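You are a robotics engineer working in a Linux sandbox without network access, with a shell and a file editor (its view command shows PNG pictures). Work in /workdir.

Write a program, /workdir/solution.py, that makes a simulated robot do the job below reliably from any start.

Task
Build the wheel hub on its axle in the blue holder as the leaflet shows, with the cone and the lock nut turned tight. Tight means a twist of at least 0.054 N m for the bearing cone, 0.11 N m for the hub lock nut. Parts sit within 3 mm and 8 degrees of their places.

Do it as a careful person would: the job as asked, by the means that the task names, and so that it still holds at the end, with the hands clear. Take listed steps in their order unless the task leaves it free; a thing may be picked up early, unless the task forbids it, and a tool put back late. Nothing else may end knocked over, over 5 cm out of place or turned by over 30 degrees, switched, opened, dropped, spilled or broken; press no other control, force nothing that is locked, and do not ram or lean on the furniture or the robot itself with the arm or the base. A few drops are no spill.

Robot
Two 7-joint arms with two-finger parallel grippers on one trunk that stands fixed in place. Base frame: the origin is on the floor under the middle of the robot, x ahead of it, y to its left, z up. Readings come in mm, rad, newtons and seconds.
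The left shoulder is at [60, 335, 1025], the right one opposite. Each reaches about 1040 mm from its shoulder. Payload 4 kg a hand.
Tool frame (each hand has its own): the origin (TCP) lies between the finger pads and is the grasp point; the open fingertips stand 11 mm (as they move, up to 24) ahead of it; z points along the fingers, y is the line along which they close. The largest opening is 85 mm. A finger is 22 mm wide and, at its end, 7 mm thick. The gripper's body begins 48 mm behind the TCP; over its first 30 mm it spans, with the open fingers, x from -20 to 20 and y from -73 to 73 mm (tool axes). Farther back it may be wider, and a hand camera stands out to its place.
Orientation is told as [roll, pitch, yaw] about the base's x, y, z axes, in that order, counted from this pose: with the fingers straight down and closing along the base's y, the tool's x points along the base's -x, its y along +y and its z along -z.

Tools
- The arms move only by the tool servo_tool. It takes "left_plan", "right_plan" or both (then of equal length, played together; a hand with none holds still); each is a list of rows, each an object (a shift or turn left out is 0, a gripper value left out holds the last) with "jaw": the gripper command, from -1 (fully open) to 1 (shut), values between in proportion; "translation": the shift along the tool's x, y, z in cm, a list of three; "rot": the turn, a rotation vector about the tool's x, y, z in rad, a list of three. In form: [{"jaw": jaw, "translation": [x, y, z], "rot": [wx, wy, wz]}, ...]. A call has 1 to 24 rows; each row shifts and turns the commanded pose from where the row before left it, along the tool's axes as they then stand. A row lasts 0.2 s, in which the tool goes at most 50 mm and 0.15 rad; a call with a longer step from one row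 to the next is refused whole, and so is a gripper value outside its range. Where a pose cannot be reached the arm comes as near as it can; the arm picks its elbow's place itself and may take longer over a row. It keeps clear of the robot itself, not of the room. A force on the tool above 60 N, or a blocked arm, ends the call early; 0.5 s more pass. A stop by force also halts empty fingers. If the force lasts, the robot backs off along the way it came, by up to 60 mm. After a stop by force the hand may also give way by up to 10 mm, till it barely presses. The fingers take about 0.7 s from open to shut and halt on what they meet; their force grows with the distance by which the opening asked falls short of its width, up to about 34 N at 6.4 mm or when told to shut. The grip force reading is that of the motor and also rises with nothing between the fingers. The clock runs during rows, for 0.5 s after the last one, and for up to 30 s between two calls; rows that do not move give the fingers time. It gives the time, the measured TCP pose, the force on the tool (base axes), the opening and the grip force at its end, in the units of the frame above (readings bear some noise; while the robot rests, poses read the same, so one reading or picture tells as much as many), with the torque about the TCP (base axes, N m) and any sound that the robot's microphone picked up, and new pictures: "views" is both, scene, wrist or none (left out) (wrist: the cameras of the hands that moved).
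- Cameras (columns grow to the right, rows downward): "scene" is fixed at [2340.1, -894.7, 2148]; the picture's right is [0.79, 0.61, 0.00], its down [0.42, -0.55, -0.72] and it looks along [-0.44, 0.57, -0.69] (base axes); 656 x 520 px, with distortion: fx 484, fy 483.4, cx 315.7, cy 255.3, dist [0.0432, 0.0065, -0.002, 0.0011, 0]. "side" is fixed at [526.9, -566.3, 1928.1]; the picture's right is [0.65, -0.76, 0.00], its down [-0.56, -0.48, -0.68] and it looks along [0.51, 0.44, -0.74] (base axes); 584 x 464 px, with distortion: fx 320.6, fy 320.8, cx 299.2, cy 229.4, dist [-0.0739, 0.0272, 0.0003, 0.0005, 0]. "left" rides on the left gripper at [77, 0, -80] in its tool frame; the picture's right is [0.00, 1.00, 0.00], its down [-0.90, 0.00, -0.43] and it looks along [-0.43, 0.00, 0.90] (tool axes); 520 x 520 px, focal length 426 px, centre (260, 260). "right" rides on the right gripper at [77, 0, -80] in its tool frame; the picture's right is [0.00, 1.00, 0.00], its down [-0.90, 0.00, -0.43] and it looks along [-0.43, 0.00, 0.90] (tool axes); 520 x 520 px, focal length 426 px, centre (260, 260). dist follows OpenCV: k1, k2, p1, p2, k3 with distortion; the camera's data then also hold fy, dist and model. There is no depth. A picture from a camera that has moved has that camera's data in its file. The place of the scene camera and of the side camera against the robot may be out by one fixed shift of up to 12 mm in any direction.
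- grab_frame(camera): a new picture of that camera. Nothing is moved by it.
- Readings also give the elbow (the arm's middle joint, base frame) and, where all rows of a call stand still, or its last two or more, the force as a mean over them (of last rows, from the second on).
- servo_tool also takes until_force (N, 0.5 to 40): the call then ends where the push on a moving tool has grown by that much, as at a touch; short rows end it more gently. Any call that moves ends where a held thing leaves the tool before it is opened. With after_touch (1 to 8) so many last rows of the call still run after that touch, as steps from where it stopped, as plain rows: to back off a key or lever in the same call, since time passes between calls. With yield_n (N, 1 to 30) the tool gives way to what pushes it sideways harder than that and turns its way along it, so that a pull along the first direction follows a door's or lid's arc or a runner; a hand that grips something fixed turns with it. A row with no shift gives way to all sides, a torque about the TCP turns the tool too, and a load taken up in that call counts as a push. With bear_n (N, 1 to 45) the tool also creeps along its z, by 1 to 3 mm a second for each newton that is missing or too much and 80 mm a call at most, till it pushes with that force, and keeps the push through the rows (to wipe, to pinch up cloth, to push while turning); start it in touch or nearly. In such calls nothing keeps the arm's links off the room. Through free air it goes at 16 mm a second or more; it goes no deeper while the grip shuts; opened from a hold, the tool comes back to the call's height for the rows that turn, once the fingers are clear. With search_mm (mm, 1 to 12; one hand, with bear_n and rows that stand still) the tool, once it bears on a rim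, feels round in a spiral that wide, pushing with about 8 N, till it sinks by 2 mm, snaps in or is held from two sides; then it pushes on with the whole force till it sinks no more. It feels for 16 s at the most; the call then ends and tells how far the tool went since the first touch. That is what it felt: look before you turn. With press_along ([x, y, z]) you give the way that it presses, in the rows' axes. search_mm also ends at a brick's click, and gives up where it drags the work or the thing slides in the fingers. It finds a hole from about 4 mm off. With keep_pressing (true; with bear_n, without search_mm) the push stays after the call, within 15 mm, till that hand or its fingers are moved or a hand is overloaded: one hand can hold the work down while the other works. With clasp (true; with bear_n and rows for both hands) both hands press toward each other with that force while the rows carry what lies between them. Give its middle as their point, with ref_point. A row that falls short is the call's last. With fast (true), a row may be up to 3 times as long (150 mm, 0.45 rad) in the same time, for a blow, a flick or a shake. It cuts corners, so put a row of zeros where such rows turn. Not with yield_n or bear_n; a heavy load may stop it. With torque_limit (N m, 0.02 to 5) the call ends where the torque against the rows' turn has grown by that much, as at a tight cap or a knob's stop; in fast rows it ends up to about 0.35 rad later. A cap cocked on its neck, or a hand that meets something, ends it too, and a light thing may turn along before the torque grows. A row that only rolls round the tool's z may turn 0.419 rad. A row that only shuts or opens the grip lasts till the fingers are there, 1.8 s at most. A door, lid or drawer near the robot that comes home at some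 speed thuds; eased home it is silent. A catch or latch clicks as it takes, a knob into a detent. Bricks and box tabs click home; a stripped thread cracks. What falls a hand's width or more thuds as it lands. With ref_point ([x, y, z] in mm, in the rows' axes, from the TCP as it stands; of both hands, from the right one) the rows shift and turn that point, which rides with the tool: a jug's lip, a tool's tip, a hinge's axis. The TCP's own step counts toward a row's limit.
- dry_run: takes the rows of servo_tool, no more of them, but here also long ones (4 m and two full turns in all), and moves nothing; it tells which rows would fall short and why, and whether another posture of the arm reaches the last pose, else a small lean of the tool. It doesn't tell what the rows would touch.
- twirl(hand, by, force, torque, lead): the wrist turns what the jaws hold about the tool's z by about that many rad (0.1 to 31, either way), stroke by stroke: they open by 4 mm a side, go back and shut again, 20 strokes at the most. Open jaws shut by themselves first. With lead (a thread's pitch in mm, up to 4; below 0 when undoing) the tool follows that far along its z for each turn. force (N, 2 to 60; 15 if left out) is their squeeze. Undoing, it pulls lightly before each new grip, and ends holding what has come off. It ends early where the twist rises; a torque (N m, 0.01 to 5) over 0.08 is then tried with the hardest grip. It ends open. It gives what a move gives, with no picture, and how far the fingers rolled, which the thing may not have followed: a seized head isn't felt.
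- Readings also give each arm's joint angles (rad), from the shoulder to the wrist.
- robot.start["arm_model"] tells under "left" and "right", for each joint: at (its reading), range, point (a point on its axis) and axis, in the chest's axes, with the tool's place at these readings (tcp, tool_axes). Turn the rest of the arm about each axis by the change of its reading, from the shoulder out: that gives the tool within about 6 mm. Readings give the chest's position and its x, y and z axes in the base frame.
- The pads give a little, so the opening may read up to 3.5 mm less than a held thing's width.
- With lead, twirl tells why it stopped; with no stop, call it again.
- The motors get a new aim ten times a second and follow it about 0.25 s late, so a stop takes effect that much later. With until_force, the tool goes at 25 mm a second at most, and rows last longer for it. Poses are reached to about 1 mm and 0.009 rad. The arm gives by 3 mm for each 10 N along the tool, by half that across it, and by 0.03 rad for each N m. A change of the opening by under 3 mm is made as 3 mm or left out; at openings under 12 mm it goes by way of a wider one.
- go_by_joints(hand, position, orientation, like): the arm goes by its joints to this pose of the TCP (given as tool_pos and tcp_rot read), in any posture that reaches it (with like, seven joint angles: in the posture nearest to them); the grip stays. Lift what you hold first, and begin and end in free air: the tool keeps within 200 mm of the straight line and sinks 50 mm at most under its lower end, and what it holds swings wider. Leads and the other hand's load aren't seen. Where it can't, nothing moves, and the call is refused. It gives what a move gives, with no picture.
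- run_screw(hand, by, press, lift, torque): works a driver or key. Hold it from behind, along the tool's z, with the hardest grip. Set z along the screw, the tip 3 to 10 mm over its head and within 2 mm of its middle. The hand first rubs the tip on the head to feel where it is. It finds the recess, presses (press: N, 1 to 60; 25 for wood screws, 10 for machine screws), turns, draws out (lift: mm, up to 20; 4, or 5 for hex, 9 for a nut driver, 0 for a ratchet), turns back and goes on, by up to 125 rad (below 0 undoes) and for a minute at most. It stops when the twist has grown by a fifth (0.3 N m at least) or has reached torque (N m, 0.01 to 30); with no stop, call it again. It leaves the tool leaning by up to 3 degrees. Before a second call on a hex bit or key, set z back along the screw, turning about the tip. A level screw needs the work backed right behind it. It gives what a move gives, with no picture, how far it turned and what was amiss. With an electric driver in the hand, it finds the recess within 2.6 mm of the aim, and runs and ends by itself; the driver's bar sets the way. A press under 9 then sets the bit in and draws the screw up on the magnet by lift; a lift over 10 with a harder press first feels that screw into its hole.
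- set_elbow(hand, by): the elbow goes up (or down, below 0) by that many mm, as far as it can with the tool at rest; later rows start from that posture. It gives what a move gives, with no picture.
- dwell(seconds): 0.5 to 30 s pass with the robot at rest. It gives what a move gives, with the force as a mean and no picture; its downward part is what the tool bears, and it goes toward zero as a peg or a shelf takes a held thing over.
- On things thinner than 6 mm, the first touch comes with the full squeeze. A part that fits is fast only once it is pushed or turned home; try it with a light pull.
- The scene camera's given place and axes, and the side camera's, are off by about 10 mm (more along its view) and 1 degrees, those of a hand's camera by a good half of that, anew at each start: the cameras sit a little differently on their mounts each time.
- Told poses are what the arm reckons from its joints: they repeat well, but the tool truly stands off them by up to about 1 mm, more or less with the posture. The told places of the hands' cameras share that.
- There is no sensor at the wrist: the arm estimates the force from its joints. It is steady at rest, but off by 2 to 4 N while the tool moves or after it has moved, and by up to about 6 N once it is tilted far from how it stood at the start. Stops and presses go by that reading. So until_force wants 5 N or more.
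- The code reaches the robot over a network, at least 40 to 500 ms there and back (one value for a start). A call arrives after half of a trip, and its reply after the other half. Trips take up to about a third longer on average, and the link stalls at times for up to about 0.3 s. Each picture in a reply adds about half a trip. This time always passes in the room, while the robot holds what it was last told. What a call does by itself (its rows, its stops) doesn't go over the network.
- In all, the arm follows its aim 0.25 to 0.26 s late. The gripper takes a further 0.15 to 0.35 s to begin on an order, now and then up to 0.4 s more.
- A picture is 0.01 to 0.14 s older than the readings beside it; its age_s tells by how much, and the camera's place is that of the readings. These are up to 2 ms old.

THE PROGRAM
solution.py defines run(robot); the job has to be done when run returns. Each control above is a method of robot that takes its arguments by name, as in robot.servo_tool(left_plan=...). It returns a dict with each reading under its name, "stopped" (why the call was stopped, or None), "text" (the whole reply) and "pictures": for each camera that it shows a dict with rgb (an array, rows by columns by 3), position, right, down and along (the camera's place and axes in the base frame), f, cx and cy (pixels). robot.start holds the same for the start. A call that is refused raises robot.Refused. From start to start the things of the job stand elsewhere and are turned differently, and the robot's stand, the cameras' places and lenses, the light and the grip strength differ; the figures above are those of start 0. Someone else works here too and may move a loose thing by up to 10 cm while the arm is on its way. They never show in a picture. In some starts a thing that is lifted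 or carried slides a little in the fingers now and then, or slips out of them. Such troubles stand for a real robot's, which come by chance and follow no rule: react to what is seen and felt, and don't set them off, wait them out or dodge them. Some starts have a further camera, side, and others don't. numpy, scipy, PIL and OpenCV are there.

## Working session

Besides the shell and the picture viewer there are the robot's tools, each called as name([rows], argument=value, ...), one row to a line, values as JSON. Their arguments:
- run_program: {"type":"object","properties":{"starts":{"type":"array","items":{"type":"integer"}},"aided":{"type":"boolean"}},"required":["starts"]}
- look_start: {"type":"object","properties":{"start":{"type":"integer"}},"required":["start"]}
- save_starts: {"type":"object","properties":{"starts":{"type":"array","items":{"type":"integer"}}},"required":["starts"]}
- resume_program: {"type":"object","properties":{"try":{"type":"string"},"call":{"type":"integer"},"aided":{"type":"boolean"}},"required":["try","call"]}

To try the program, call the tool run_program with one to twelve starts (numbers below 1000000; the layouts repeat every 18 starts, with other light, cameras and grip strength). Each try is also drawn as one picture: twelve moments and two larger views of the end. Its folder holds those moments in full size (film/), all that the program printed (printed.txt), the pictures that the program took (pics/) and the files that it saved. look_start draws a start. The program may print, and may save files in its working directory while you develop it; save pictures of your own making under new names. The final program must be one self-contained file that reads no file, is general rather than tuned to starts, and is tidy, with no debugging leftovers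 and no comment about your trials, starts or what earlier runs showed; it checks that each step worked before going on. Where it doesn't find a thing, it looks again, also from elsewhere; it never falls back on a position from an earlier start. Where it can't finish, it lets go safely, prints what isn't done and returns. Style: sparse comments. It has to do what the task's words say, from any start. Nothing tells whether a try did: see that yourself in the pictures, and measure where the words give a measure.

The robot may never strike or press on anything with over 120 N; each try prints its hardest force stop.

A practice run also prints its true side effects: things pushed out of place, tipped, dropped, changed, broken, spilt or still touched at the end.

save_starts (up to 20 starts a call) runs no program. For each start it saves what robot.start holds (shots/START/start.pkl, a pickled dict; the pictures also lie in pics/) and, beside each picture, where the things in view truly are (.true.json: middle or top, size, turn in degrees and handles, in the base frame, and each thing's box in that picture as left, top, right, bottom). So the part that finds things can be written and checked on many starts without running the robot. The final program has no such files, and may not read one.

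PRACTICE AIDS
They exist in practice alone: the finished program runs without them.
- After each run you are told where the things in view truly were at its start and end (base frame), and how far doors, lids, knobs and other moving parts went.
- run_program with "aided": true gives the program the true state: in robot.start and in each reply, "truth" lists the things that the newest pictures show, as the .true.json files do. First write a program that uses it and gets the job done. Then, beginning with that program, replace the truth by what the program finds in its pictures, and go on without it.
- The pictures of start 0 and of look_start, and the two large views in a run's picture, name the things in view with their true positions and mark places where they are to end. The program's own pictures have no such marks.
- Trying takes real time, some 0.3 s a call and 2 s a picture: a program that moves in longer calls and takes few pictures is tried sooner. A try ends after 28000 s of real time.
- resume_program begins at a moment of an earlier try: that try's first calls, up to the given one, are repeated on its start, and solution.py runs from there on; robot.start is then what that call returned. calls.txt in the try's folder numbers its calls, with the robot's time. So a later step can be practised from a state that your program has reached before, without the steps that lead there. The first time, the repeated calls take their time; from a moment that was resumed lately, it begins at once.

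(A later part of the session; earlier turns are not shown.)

```bash
cd /workdir && ls -la && cat core.py && cat dev.py && cat e14.py
```

```text
total 148
drwxr-xr-x  7 agent agent 4096 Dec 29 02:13 .
drwxr-xr-x 22 root  root  4096 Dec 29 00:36 ..
-rw-r--r--  1 agent agent 1836 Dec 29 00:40 base.py
-rw-r--r--  1 agent agent 2886 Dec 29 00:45 cal0.py
-rw-r--r--  1 agent agent 6511 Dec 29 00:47 core.py
-rw-r--r--  1 agent agent  977 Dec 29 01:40 dev.py
-rw-r--r--  1 agent agent  769 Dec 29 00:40 e1.py
-rw-r--r--  1 agent agent  320 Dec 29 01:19 e10.py
-rw-r--r--  1 agent agent  359 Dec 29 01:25 e11.py
-rw-r--r--  1 agent agent  533 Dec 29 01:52 e12.py
-rw-r--r--  1 agent agent  921 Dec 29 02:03 e13.py
-rw-r--r--  1 agent agent 1818 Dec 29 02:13 e14.py
-rw-r--r--  1 agent agent 1292 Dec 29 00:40 e2.py
-rw-r--r--  1 agent agent 1826 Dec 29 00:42 e3.py
-rw-r--r--  1 agent agent 1002 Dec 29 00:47 e4.py
-rw-r--r--  1 agent agent  959 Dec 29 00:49 e5.py
-rw-r--r--  1 agent agent  266 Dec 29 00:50 e6.py
-rw-r--r--  1 agent agent  969 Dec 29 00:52 e7.py
-rw-r--r--  1 agent agent  783 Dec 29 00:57 e8.py
-rw-r--r--  1 agent agent  507 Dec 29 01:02 e9.py
-rw-r--r--  1 agent agent  975 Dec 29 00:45 m2.py
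-rw-r--r--  1 agent agent 1132 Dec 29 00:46 m3.py
-rw-r--r--  1 agent agent 1943 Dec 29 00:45 meas.py
-rw-r--r--  1 agent agent 1368 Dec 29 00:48 off.py
drwxr-xr-x  2 agent agent 4096 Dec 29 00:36 pics
drwxr-xr-x 19 agent agent 4096 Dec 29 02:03 runs
-rw-r--r--  1 agent agent  624 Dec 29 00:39 sheet.py
drwxr-xr-x 20 agent agent 4096 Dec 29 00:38 shots
-rw-r--r--  1 agent agent 9306 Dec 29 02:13 solution.py
drwxr-xr-x  3 agent agent 4096 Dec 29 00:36 start0
-rw-r--r--  1 agent agent  192 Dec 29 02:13 t1.py
drwxr-xr-x  2 agent agent 4096 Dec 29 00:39 v
-rw-r--r--  1 agent agent 1623 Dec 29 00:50 x1.py
import numpy as np
import cv2
from scipy.optimize import least_squares
from scipy.spatial.transform import Rotation

UP = np.array([0.0, 0.0, 1.0])
DOWN_POSE = np.diag([-1.0, 1.0, -1.0])
CAM_AT = np.array([77.0, 0.0, -80.0])
CAM_AXES = np.array([[0, -0.9031, -0.4295], [1, 0, 0], [0, -0.4295, 0.9031]])


def turn(vector):
    return Rotation.from_rotvec(vector).as_matrix()


def attitude(yaw, tilt=0.0):
    """Tool axes; a tilt below 0 lowers the camera, one above 0 raises it."""
    return turn([0, 0, yaw]) @ turn([0, tilt, 0]) @ DOWN_POSE


def tip_ahead(opening):
    return float(np.interp(opening, [0, 18, 32, 45, 65, 85], [23.8, 23.6, 22.8, 21.2, 17.0, 10.5]))


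class View:
    def __init__(self, picture, mount, opening):
        self.rgb = picture["rgb"]
        self.f = picture["f"]
        self.centre = np.array([picture["cx"], picture["cy"]], float)
        self.told_at = np.array(picture["position"], float)
        self.told_axes = np.array([picture["right"], picture["down"], picture["along"]], float).T
        self.tool_axes = Rotation.from_matrix(self.told_axes @ CAM_AXES.T).as_matrix()
        self.tcp = self.told_at - self.tool_axes @ CAM_AT
        self.opening = opening
        self.cache = {}
        self.remount(mount)

    def remount(self, mount):
        self.at = self.told_at + self.told_axes @ mount[:3]
        self.axes = self.told_axes @ turn(mount[3:6])

    def project(self, points):
        q = (points - self.at) @ self.axes
        return self.centre + self.f * q[..., :2] / np.maximum(q[..., 2:], 1.0)

    def rays(self, pixels):
        xy = (np.asarray(pixels, float) - self.centre) / self.f
        return np.concatenate([xy, np.ones(xy.shape[:-1] + (1,))], -1) @ self.axes.T

    def on_plane(self, pixels, z):
        d = self.rays(pixels)
        return self.at + d * (z - self.at[2]) / d[..., 2:]

    def logs(self):
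        """Log brightness and two log colour ratios."""
        if "logs" not in self.cache:
            r, g, b = np.moveaxis(np.log(self.rgb.astype(np.float32) + 12), -1, 0)
            self.cache["logs"] = np.dstack([(r + 2 * g + b) / 4, r - b, g - (r + b) / 2])
        return self.cache["logs"]

    def gradients(self, blur):
        if blur not in self.cache:
            im = cv2.GaussianBlur(self.logs() * np.float32([1, 1.5, 2]), (0, 0), blur)
            self.cache[blur] = [cv2.Sobel(im, -1, i, 1 - i, scale=np.hypot(blur, 1) * 2.5 / 8) for i in (1, 0)]
        return self.cache[blur]


def sample(image, uv):
    flat = uv.reshape(-1, 2).astype(np.float32)
    n = len(flat)
    flat = np.resize(flat, (-(-n // 1024), 1024, 2))
    out = cv2.remap(image, flat, None, cv2.INTER_LINEAR)
    return out.reshape((-1,) + image.shape[2:])[:n].reshape(uv.shape[:-1] + image.shape[2:])


def circle(radius, z, n=48):
    a = np.arange(n) * 2 * np.pi / n
    c, s = np.cos(a), np.sin(a)
    return np.c_[radius * c, radius * s, np.full(n, z)], np.c_[-s, c, 0 * c]


def edge_score(view, points, tangents, places, blur, cap=0.3):
    """Mean edge strength across the outline, for each of the places."""
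    uv = view.project(places[:, None] + points)
    t = view.project(places[:, None] + points + 0.2 * tangents) - uv
    t /= np.linalg.norm(t, axis=-1, keepdims=True) + 1e-9
    gx, gy = (sample(g, uv) for g in view.gradients(blur))
    across = np.linalg.norm(gx * t[..., 1:] - gy * t[..., :1], axis=-1)
    along = np.linalg.norm(gx * t[..., :1] + gy * t[..., 1:], axis=-1)
    e = np.maximum(across - along, 0)
    return (e / (e + cap)).mean(1)


def grid(span, step):
    axes = [np.arange(-round(s / step), round(s / step) + 1) * step for s in span]
    return np.stack(np.meshgrid(*axes, indexing="ij"), -1).reshape(-1, 3)


def locate(views, outline, guess, span):
    place = np.array(guess, float)
    span = np.array(span, float)
    free = span > 0
    for step, blur in ((0.8, 1.6), (0.25, 0.8), (0.07, 0.8)):
        places = place + grid(span, step)
        score = sum(edge_score(v, *outline, places, blur) for v in views) / len(views)
        place = places[score.argmax()]
        span = free * step * 1.5
    return place, score.max()


def rings(*specs):
    parts = [circle(*s) for s in specs]
    return np.vstack([p for p, _ in parts]), np.vstack([t for _, t in parts])


class Arm:
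    def __init__(self, robot, side):
        self.robot, self.side = robot, side
        self.mount = np.zeros(6)
        self.jaw = 1 - 2 * robot.start[side + "_opening"] / 85.3
        self.note(robot.start)
        self.resync()

    def note(self, reply):
        self.reply = reply
        self.pos = np.array(reply[self.side + "_tool_pos"], float)
        self.axes = Rotation.from_euler("xyz", reply[self.side + "_tcp_rot"]).as_matrix() @ DOWN_POSE
        self.opening = reply[self.side + "_opening"]
        self.force = np.array(reply[self.side + "_ft_force"], float)
        self.joints = np.array(reply[self.side + "_joint angles"], float)
        return reply

    def resync(self):
        self.aim, self.aim_axes = self.pos.copy(), self.axes.copy()

    def rows(self, pos, axes, step):
        w = Rotation.from_matrix(self.aim_axes.T @ axes).as_rotvec()
        shift = pos - self.aim
        n = int(max(1, np.ceil(np.linalg.norm(shift) / step), np.ceil(np.linalg.norm(w) / 0.13)))
        return [{"jaw": self.jaw, "rot": (w / n).tolist(),
                 "translation": ((self.aim_axes @ turn(w * i / n)).T @ shift / n / 10).tolist()} for i in range(n)]

    def play(self, rows, **options):
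        for i in range(0, len(rows), 24):
            self.note(self.robot.servo_tool(**{self.side + "_plan": rows[i:i + 24]}, **options))
            if self.reply["stopped"]:
                break
        return self.reply["stopped"]

    def move(self, pos, axes=None, step=40.0, rest=0, **options):
        pos = np.array(pos, float)
        axes = self.aim_axes if axes is None else axes
        stopped = self.play(self.rows(pos, axes, step) + [{"jaw": self.jaw}] * rest, **options)
        self.aim, self.aim_axes = pos, axes
        if stopped or np.linalg.norm(self.pos - pos) > 4:
            self.resync()
        return stopped

    def grip(self, opening):
        self.jaw = float(np.clip(1 - 2 * opening / 85.0, -1, 1))
        self.play([{"jaw": self.jaw}] * 3)
        return self.opening

    def look(self):
        self.play([{"jaw": self.jaw}] * 2)
        picture = self.robot.grab_frame(camera=self.side)["pictures"][self.side]
        return View(picture, self.mount, self.opening)

import pickle
np.set_printoptions(precision=2,suppress=True,linewidth=200)
def keep(v,name):
    cv2.imwrite(name+'.png',v.rgb[:,:,::-1]); c=v.cache; v.cache={}
    pickle.dump(dict(v.__dict__),open(name+'.pkl','wb')); v.cache=c
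    return v
def lookat(a,t,dist,tilt,yaw,name):
    R=attitude(yaw,tilt); a.move(np.array(t,float)-R@CAM_AXES[:,2]*dist-R@CAM_AT,R)
    return keep(a.look(),name)
def truth(robot,*names,cam='left'):
    t=robot.grab_frame(camera=cam).get('truth')
    if isinstance(t,dict): t=t['things']
    for x in t:
        if any(n in x['name'] for n in names): print('   T',x['name'],x['centre'],x['yaw'],x['tilt'],x['foot_top_z'])
def say(a,tag):
    print(tag,a.pos,'aim',a.aim,'F',a.force,'op',a.opening,a.reply.get(a.side+'_grip_force'),'t',a.reply['clock'],(a.reply['stopped'] or '')[:70],[l for l in a.reply['text'].split('\n') if not l.startswith(('left','right','chest','head','clock','stopped'))])
XL=np.array([-3.7,0.8,-0.3,0.007,0.0048,-0.001])
SH=np.array([60.,335,1025])
def radial(p): return np.arctan2(p[1]-SH[1],p[0]-SH[0])
def rough_holder(view,bench=750):
    lg=cv2.GaussianBlur(view.logs(),(0,0),1)
    mask=cv2.morphologyEx((lg[...,1]<-0.4).astype(np.uint8),cv2.MORPH_CLOSE,np.ones((3,3)))
    out=[]
    for c in cv2.findContours(mask,cv2.RETR_EXTERNAL,cv2.CHAIN_APPROX_NONE)[0]:
        hull=cv2.convexHull(c); xy=view.on_plane(hull[:,0],bench+10)[:,:2].astype(np.float32)
        area=cv2.contourArea(xy)
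        if not 3000<area<13000: continue
        inside=cv2.fillConvexPoly(np.zeros_like(mask),hull,1)>0
        band=(cv2.dilate(inside.astype(np.uint8),np.ones((17,17)))>0)&~inside
        mid,(w,h),a=cv2.minAreaRect(xy)
        print('cand',np.round(mid),round(area),round(w),round(h),round(a),mask[inside].mean().round(2),np.median(lg[band],0))
        out.append((np.median(lg[band][:,1])+mask[inside].mean(),np.array(mid),np.radians(a+(0 if w>h else 90))))
    return max(out,key=lambda o:o[0])[1:]
def run(robot):
    L=Arm(robot,'left'); R=Arm(robot,'right')
    R.move([380,-450,1100])
    v=keep(View(robot.start['pictures']['left'],L.mount,85),'s0')
    mid,a=rough_holder(v); print('holder',mid,np.degrees(a))
    along=np.array([np.cos(a),np.sin(a)])
    d=mid-SH[:2]; r=np.linalg.norm(d); p=np.r_[SH[:2]+d/r*min(r,610),1050]
    L.move(np.r_[L.aim[:2],max(L.aim[2],1050)])
    for k,rel in enumerate((-2.2,-1.1,0)):
        L.move(p,attitude(radial(p)+np.pi+rel)); keep(L.look(),f's{k+1}'); print(L.pos-p,L.joints)
    if along@[-d[1],d[0]]<0: along=-along
    for k,s in enumerate((150,-20,-190)):
        t=mid+along*s
        lookat(L,np.r_[t,750],410,0.445,radial(t)+np.pi,f's{k+4}'); print(L.pos-L.aim,L.joints)
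    t=robot.start['truth']; 
    pickle.dump(robot.grab_frame(camera='left').get('truth'),open('truth.pkl','wb'))
```

```bash
cd /workdir && cat x1.py && cat off.py && cat cal0.py && cat sheet.py; nproc; free -g
```

```text
H=np.array([664.9,81.4,794.0]); B=H[2]-17
def radial(p): return np.arctan2(p[1]-335,p[0]-60)
def pick(L,P,outline,width,name,tilt=0.47,xc=-3,d=5,below=2.5,yaw=None):
    P=np.array(P,float); R=attitude(radial(P)+np.pi if yaw is None else yaw,tilt)
    g=np.array([xc,0,tip_ahead(width)-d])
    L.jaw=1-2*(width+12)/85
    L.move(np.r_[L.aim[:2],960]); L.move(np.r_[(P-R@g)[:2],L.aim[2]-(0 if np.hypot(*(P[:2]-[60,335]))<780 else 30)],R)
    L.move(P-R@g+[0,0,35],R); v=keep(L.look(),name+'_0')
    P,s=locate([v],outline,P,[4,4,0]); print(name,'at',P,s)
    C=P-[0,0,below]
    L.move(C-R@g,step=10,rest=2); say(L,' down')
    L.grip(0); say(L,' grip'); off=L.axes.T@(C-L.pos); print(' off',off)
    L.move(L.aim+[0,0,12],step=4); L.move(L.aim+[0,0,60]); keep(L.look(),name+'_1')
    L.move(np.r_[L.aim[:2]-(L.aim[:2]-[60,335])*0.1,970])
    return off
def place(L,off,width,seat,name,tilt=0.47,half=2.5,force=8,over=1.5):
    R=attitude(radial(H)+np.pi,tilt); o=R@off
    L.move(np.r_[H[:2],B+146+half+25]-o,R); L.move(np.r_[H[:2],B+146+half+3]-o,R,step=10); keep(L.look(),name+'_2'); say(L,' over')
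    if seat+20<140: L.move(np.r_[H[:2],B+seat+half+14]-o,step=6,until_force=10); say(L,' near')
    L.move(np.r_[H[:2],B+seat+half-over]-o,step=1,until_force=force); say(L,' seat'); print(' part at',L.pos+L.axes@off-np.r_[H[:2],B+half]); keep(L.look(),name+'_3')
    truth(L.robot,name[:4])
    L.grip(width+12); L.move(L.aim+R@[0,0,-30],step=10); truth(L.robot,name[:4]); keep(L.look(),name+'_4')
    L.move(L.aim+R@[0,0,-50]); L.move(np.r_[L.aim[:2],980])
def start(robot):
    L=Arm(robot,'left'); L.mount=XL; return L
import pickle, glob, json, cv2, numpy as np
from core import *
from sheet import sheet
np.set_printoptions(precision=2,suppress=True,linewidth=200)
def ld(p):
    v=View.__new__(View); v.__dict__.update(pickle.load(open(p,'rb'))); return v
def bgr(v,g=1): return (255*(v.rgb[:,:,::-1]/255.)**g).astype(np.uint8)
def rect(v,o,a,b,ur,vr,s=8,grid=5,g=0.7):
    x=np.arange(ur[0],ur[1],1/s); y=np.arange(vr[1],vr[0],-1/s)
    X=np.array(o,float)+x[None,:,None]*np.array(a,float)+y[:,None,None]*np.array(b,float)
    uv=v.project(X).astype(np.float32)
    im=cv2.remap(bgr(v,g),uv[...,0],uv[...,1],cv2.INTER_CUBIC); ov=im.copy()
    for t in np.arange(np.ceil(ur[0]/grid)*grid,ur[1],grid):
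        k=int(round((t-ur[0])*s)); cv2.line(ov,(k,0),(k,im.shape[0]),(0,255,0),1); cv2.putText(im,str(int(t)),(k+1,10),0,0.35,(0,0,255),1)
    for t in np.arange(np.ceil(vr[0]/grid)*grid,vr[1],grid):
        k=int(round((vr[1]-t)*s)); cv2.line(ov,(0,k),(im.shape[1],k),(0,255,0),1); cv2.putText(im,str(int(t)),(0,k-1),0,0.35,(0,0,255),1)
    return cv2.addWeighted(im,0.75,ov,0.25,0)
def side(v,c,ur,vr,s=8,grid=5):
    w=np.array([c[0],c[1],0])-v.at; w[2]=0; w/=np.linalg.norm(w)
    return rect(v,[c[0],c[1],0],[w[1],-w[0],0],[0,0,1],ur,vr,s,grid)
def top(v,c,r,s=8,grid=5): return rect(v,c,[0,-1,0],[1,0,0],(-r,r),(-r,r),s,grid)
def last(): return sorted(glob.glob('runs/*'))[-1]
import pickle, numpy as np, cv2, sys, time
from scipy.spatial.transform import Rotation as Rot
from scipy.optimize import least_squares
from base import *
np.set_printoptions(precision=3,suppress=True)
def load(p):
    d=pickle.load(open(p,'rb')); pic=d['pic']
    d['C']=np.array(pic['position']); d['Rc']=np.array([pic['right'],pic['down'],pic['along']]).T
    return d
def proj(C,Rc,X):
    q=(X-C)@Rc; return 260+426*q[...,:2]/q[...,2:]
def ray(Rc,uv): 
    return np.c_[(uv-260)/426,np.ones(len(uv))]@Rc.T
def calib(V,z0=750):
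    # features on the bench plane, matched through a plan view
    sift=cv2.SIFT_create(1500,contrastThreshold=0.01)
    F=[]
    for d in V:
        g=cv2.cvtColor(d['pic']['rgb'],cv2.COLOR_RGB2GRAY)
        k,de=sift.detectAndCompute(g,None); uv=np.array([x.pt for x in k])
        F.append((uv,de))
    pairs=[]
    for i in range(len(V)):
        for j in range(i+1,len(V)):
            m=cv2.BFMatcher().knnMatch(F[i][1],F[j][1],k=2)
            m=[a for a,b in m if a.distance<0.7*b.distance]
            for a in m: pairs.append((i,j,*F[i][0][a.queryIdx],*F[j][0][a.trainIdx]))
    P=np.array(pairs); I=P[:,0].astype(int); J=P[:,1].astype(int)
    C0=np.array([d['C'] for d in V]); R0_=np.array([d['Rc'] for d in V])
    def geo(x):
        dR=Rot.from_rotvec(x[3:6]).as_matrix(); C=C0+R0_@x[:3]; R=R0_@dR
        a=np.einsum('nij,nj->ni',R[I],np.c_[(P[:,2:4]-260)/426,np.ones(len(P))]); b=np.einsum('nij,nj->ni',R[J],np.c_[(P[:,4:6]-260)/426,np.ones(len(P))])
        n=np.cross(a,b); nn=np.linalg.norm(n,axis=1); t=C[J]-C[I]
        s=np.einsum('ni,ni->n',np.cross(t,b),n)/nn**2
        return np.einsum('ni,ni->n',t,n)/nn, C[I]+a*s[:,None], C[I]+a*((x[6]-C[I][:,2])/a[:,2])[:,None]-(C[J]+b*((x[6]-C[J][:,2])/b[:,2])[:,None])
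    x=np.r_[np.zeros(6),z0]; e,X,dp=geo(x); ok=(np.abs(e)<15)&(np.abs(X[:,2]-760)<80)
    print(len(P),ok.sum())
    r=least_squares(lambda x:geo(x)[0][ok],x,loss='cauchy',f_scale=0.5,x_scale=[1,1,1,.003,.003,.003,1]); x=r.x
    e,X,dp=geo(x); print('epi',x,np.median(np.abs(e[ok])), np.percentile(X[ok,2],[10,25,50,75,90]))
    pl=ok&(np.abs(X[:,2]-750)<5)
    r=least_squares(lambda x:geo(x)[2][pl][:,:2].ravel(),x,loss='cauchy',f_scale=0.5,x_scale=[1,1,1,.003,.003,.003,1]); x=r.x
    e,X,dp=geo(x); print('plane',x,pl.sum(),np.median(np.abs(dp[pl][:,:2])))
    for i in range(len(V)):
        print(i,[(int((pl&(I==i)&(J==j)).sum()),np.median(dp[pl&(I==i)&(J==j)][:,:2],0).round(2).tolist()) for j in range(i+1,len(V)) if (pl&(I==i)&(J==j)).sum()>3][:4])
    return x
if __name__=='__main__':
    V=[load(f'runs/004_start3/cal{k}.pkl') for k in range(9)]
    for d in V[:3]: print(d['rot'].T@(d['C']-d['pos']), (d['rot'].T@d['Rc']).ravel())
    t=time.time(); calib(V); print(time.time()-t)
    import glob
    calib(V+[load(p) for p in glob.glob('runs/003_start3/*.pkl') if 'board' not in p and 'cone1' not in p])
import sys, cv2, numpy as np
def sheet(paths, out, cols=3, scale=1.0, labels=None):
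    ims=[cv2.imread(p) if isinstance(p,str) else p for p in paths]
    ims=[cv2.resize(i,None,fx=scale,fy=scale,interpolation=cv2.INTER_AREA if scale<1 else cv2.INTER_CUBIC) for i in ims]
    h=max(i.shape[0] for i in ims); w=max(i.shape[1] for i in ims)
    rows=(len(ims)+cols-1)//cols
    S=np.zeros((rows*h,cols*w,3),np.uint8)
    for k,i in enumerate(ims):
        r,c=divmod(k,cols); S[r*h:r*h+i.shape[0],c*w:c*w+i.shape[1]]=i
        if labels: cv2.putText(S,str(labels[k]),(c*w+4,r*h+16),0,0.5,(0,255,255),1)
    cv2.imwrite(out,S)
2
               total        used        free      shared  buff/cache   available
Mem:               3           0           3           0           0           3
Swap:              0           0           0
```

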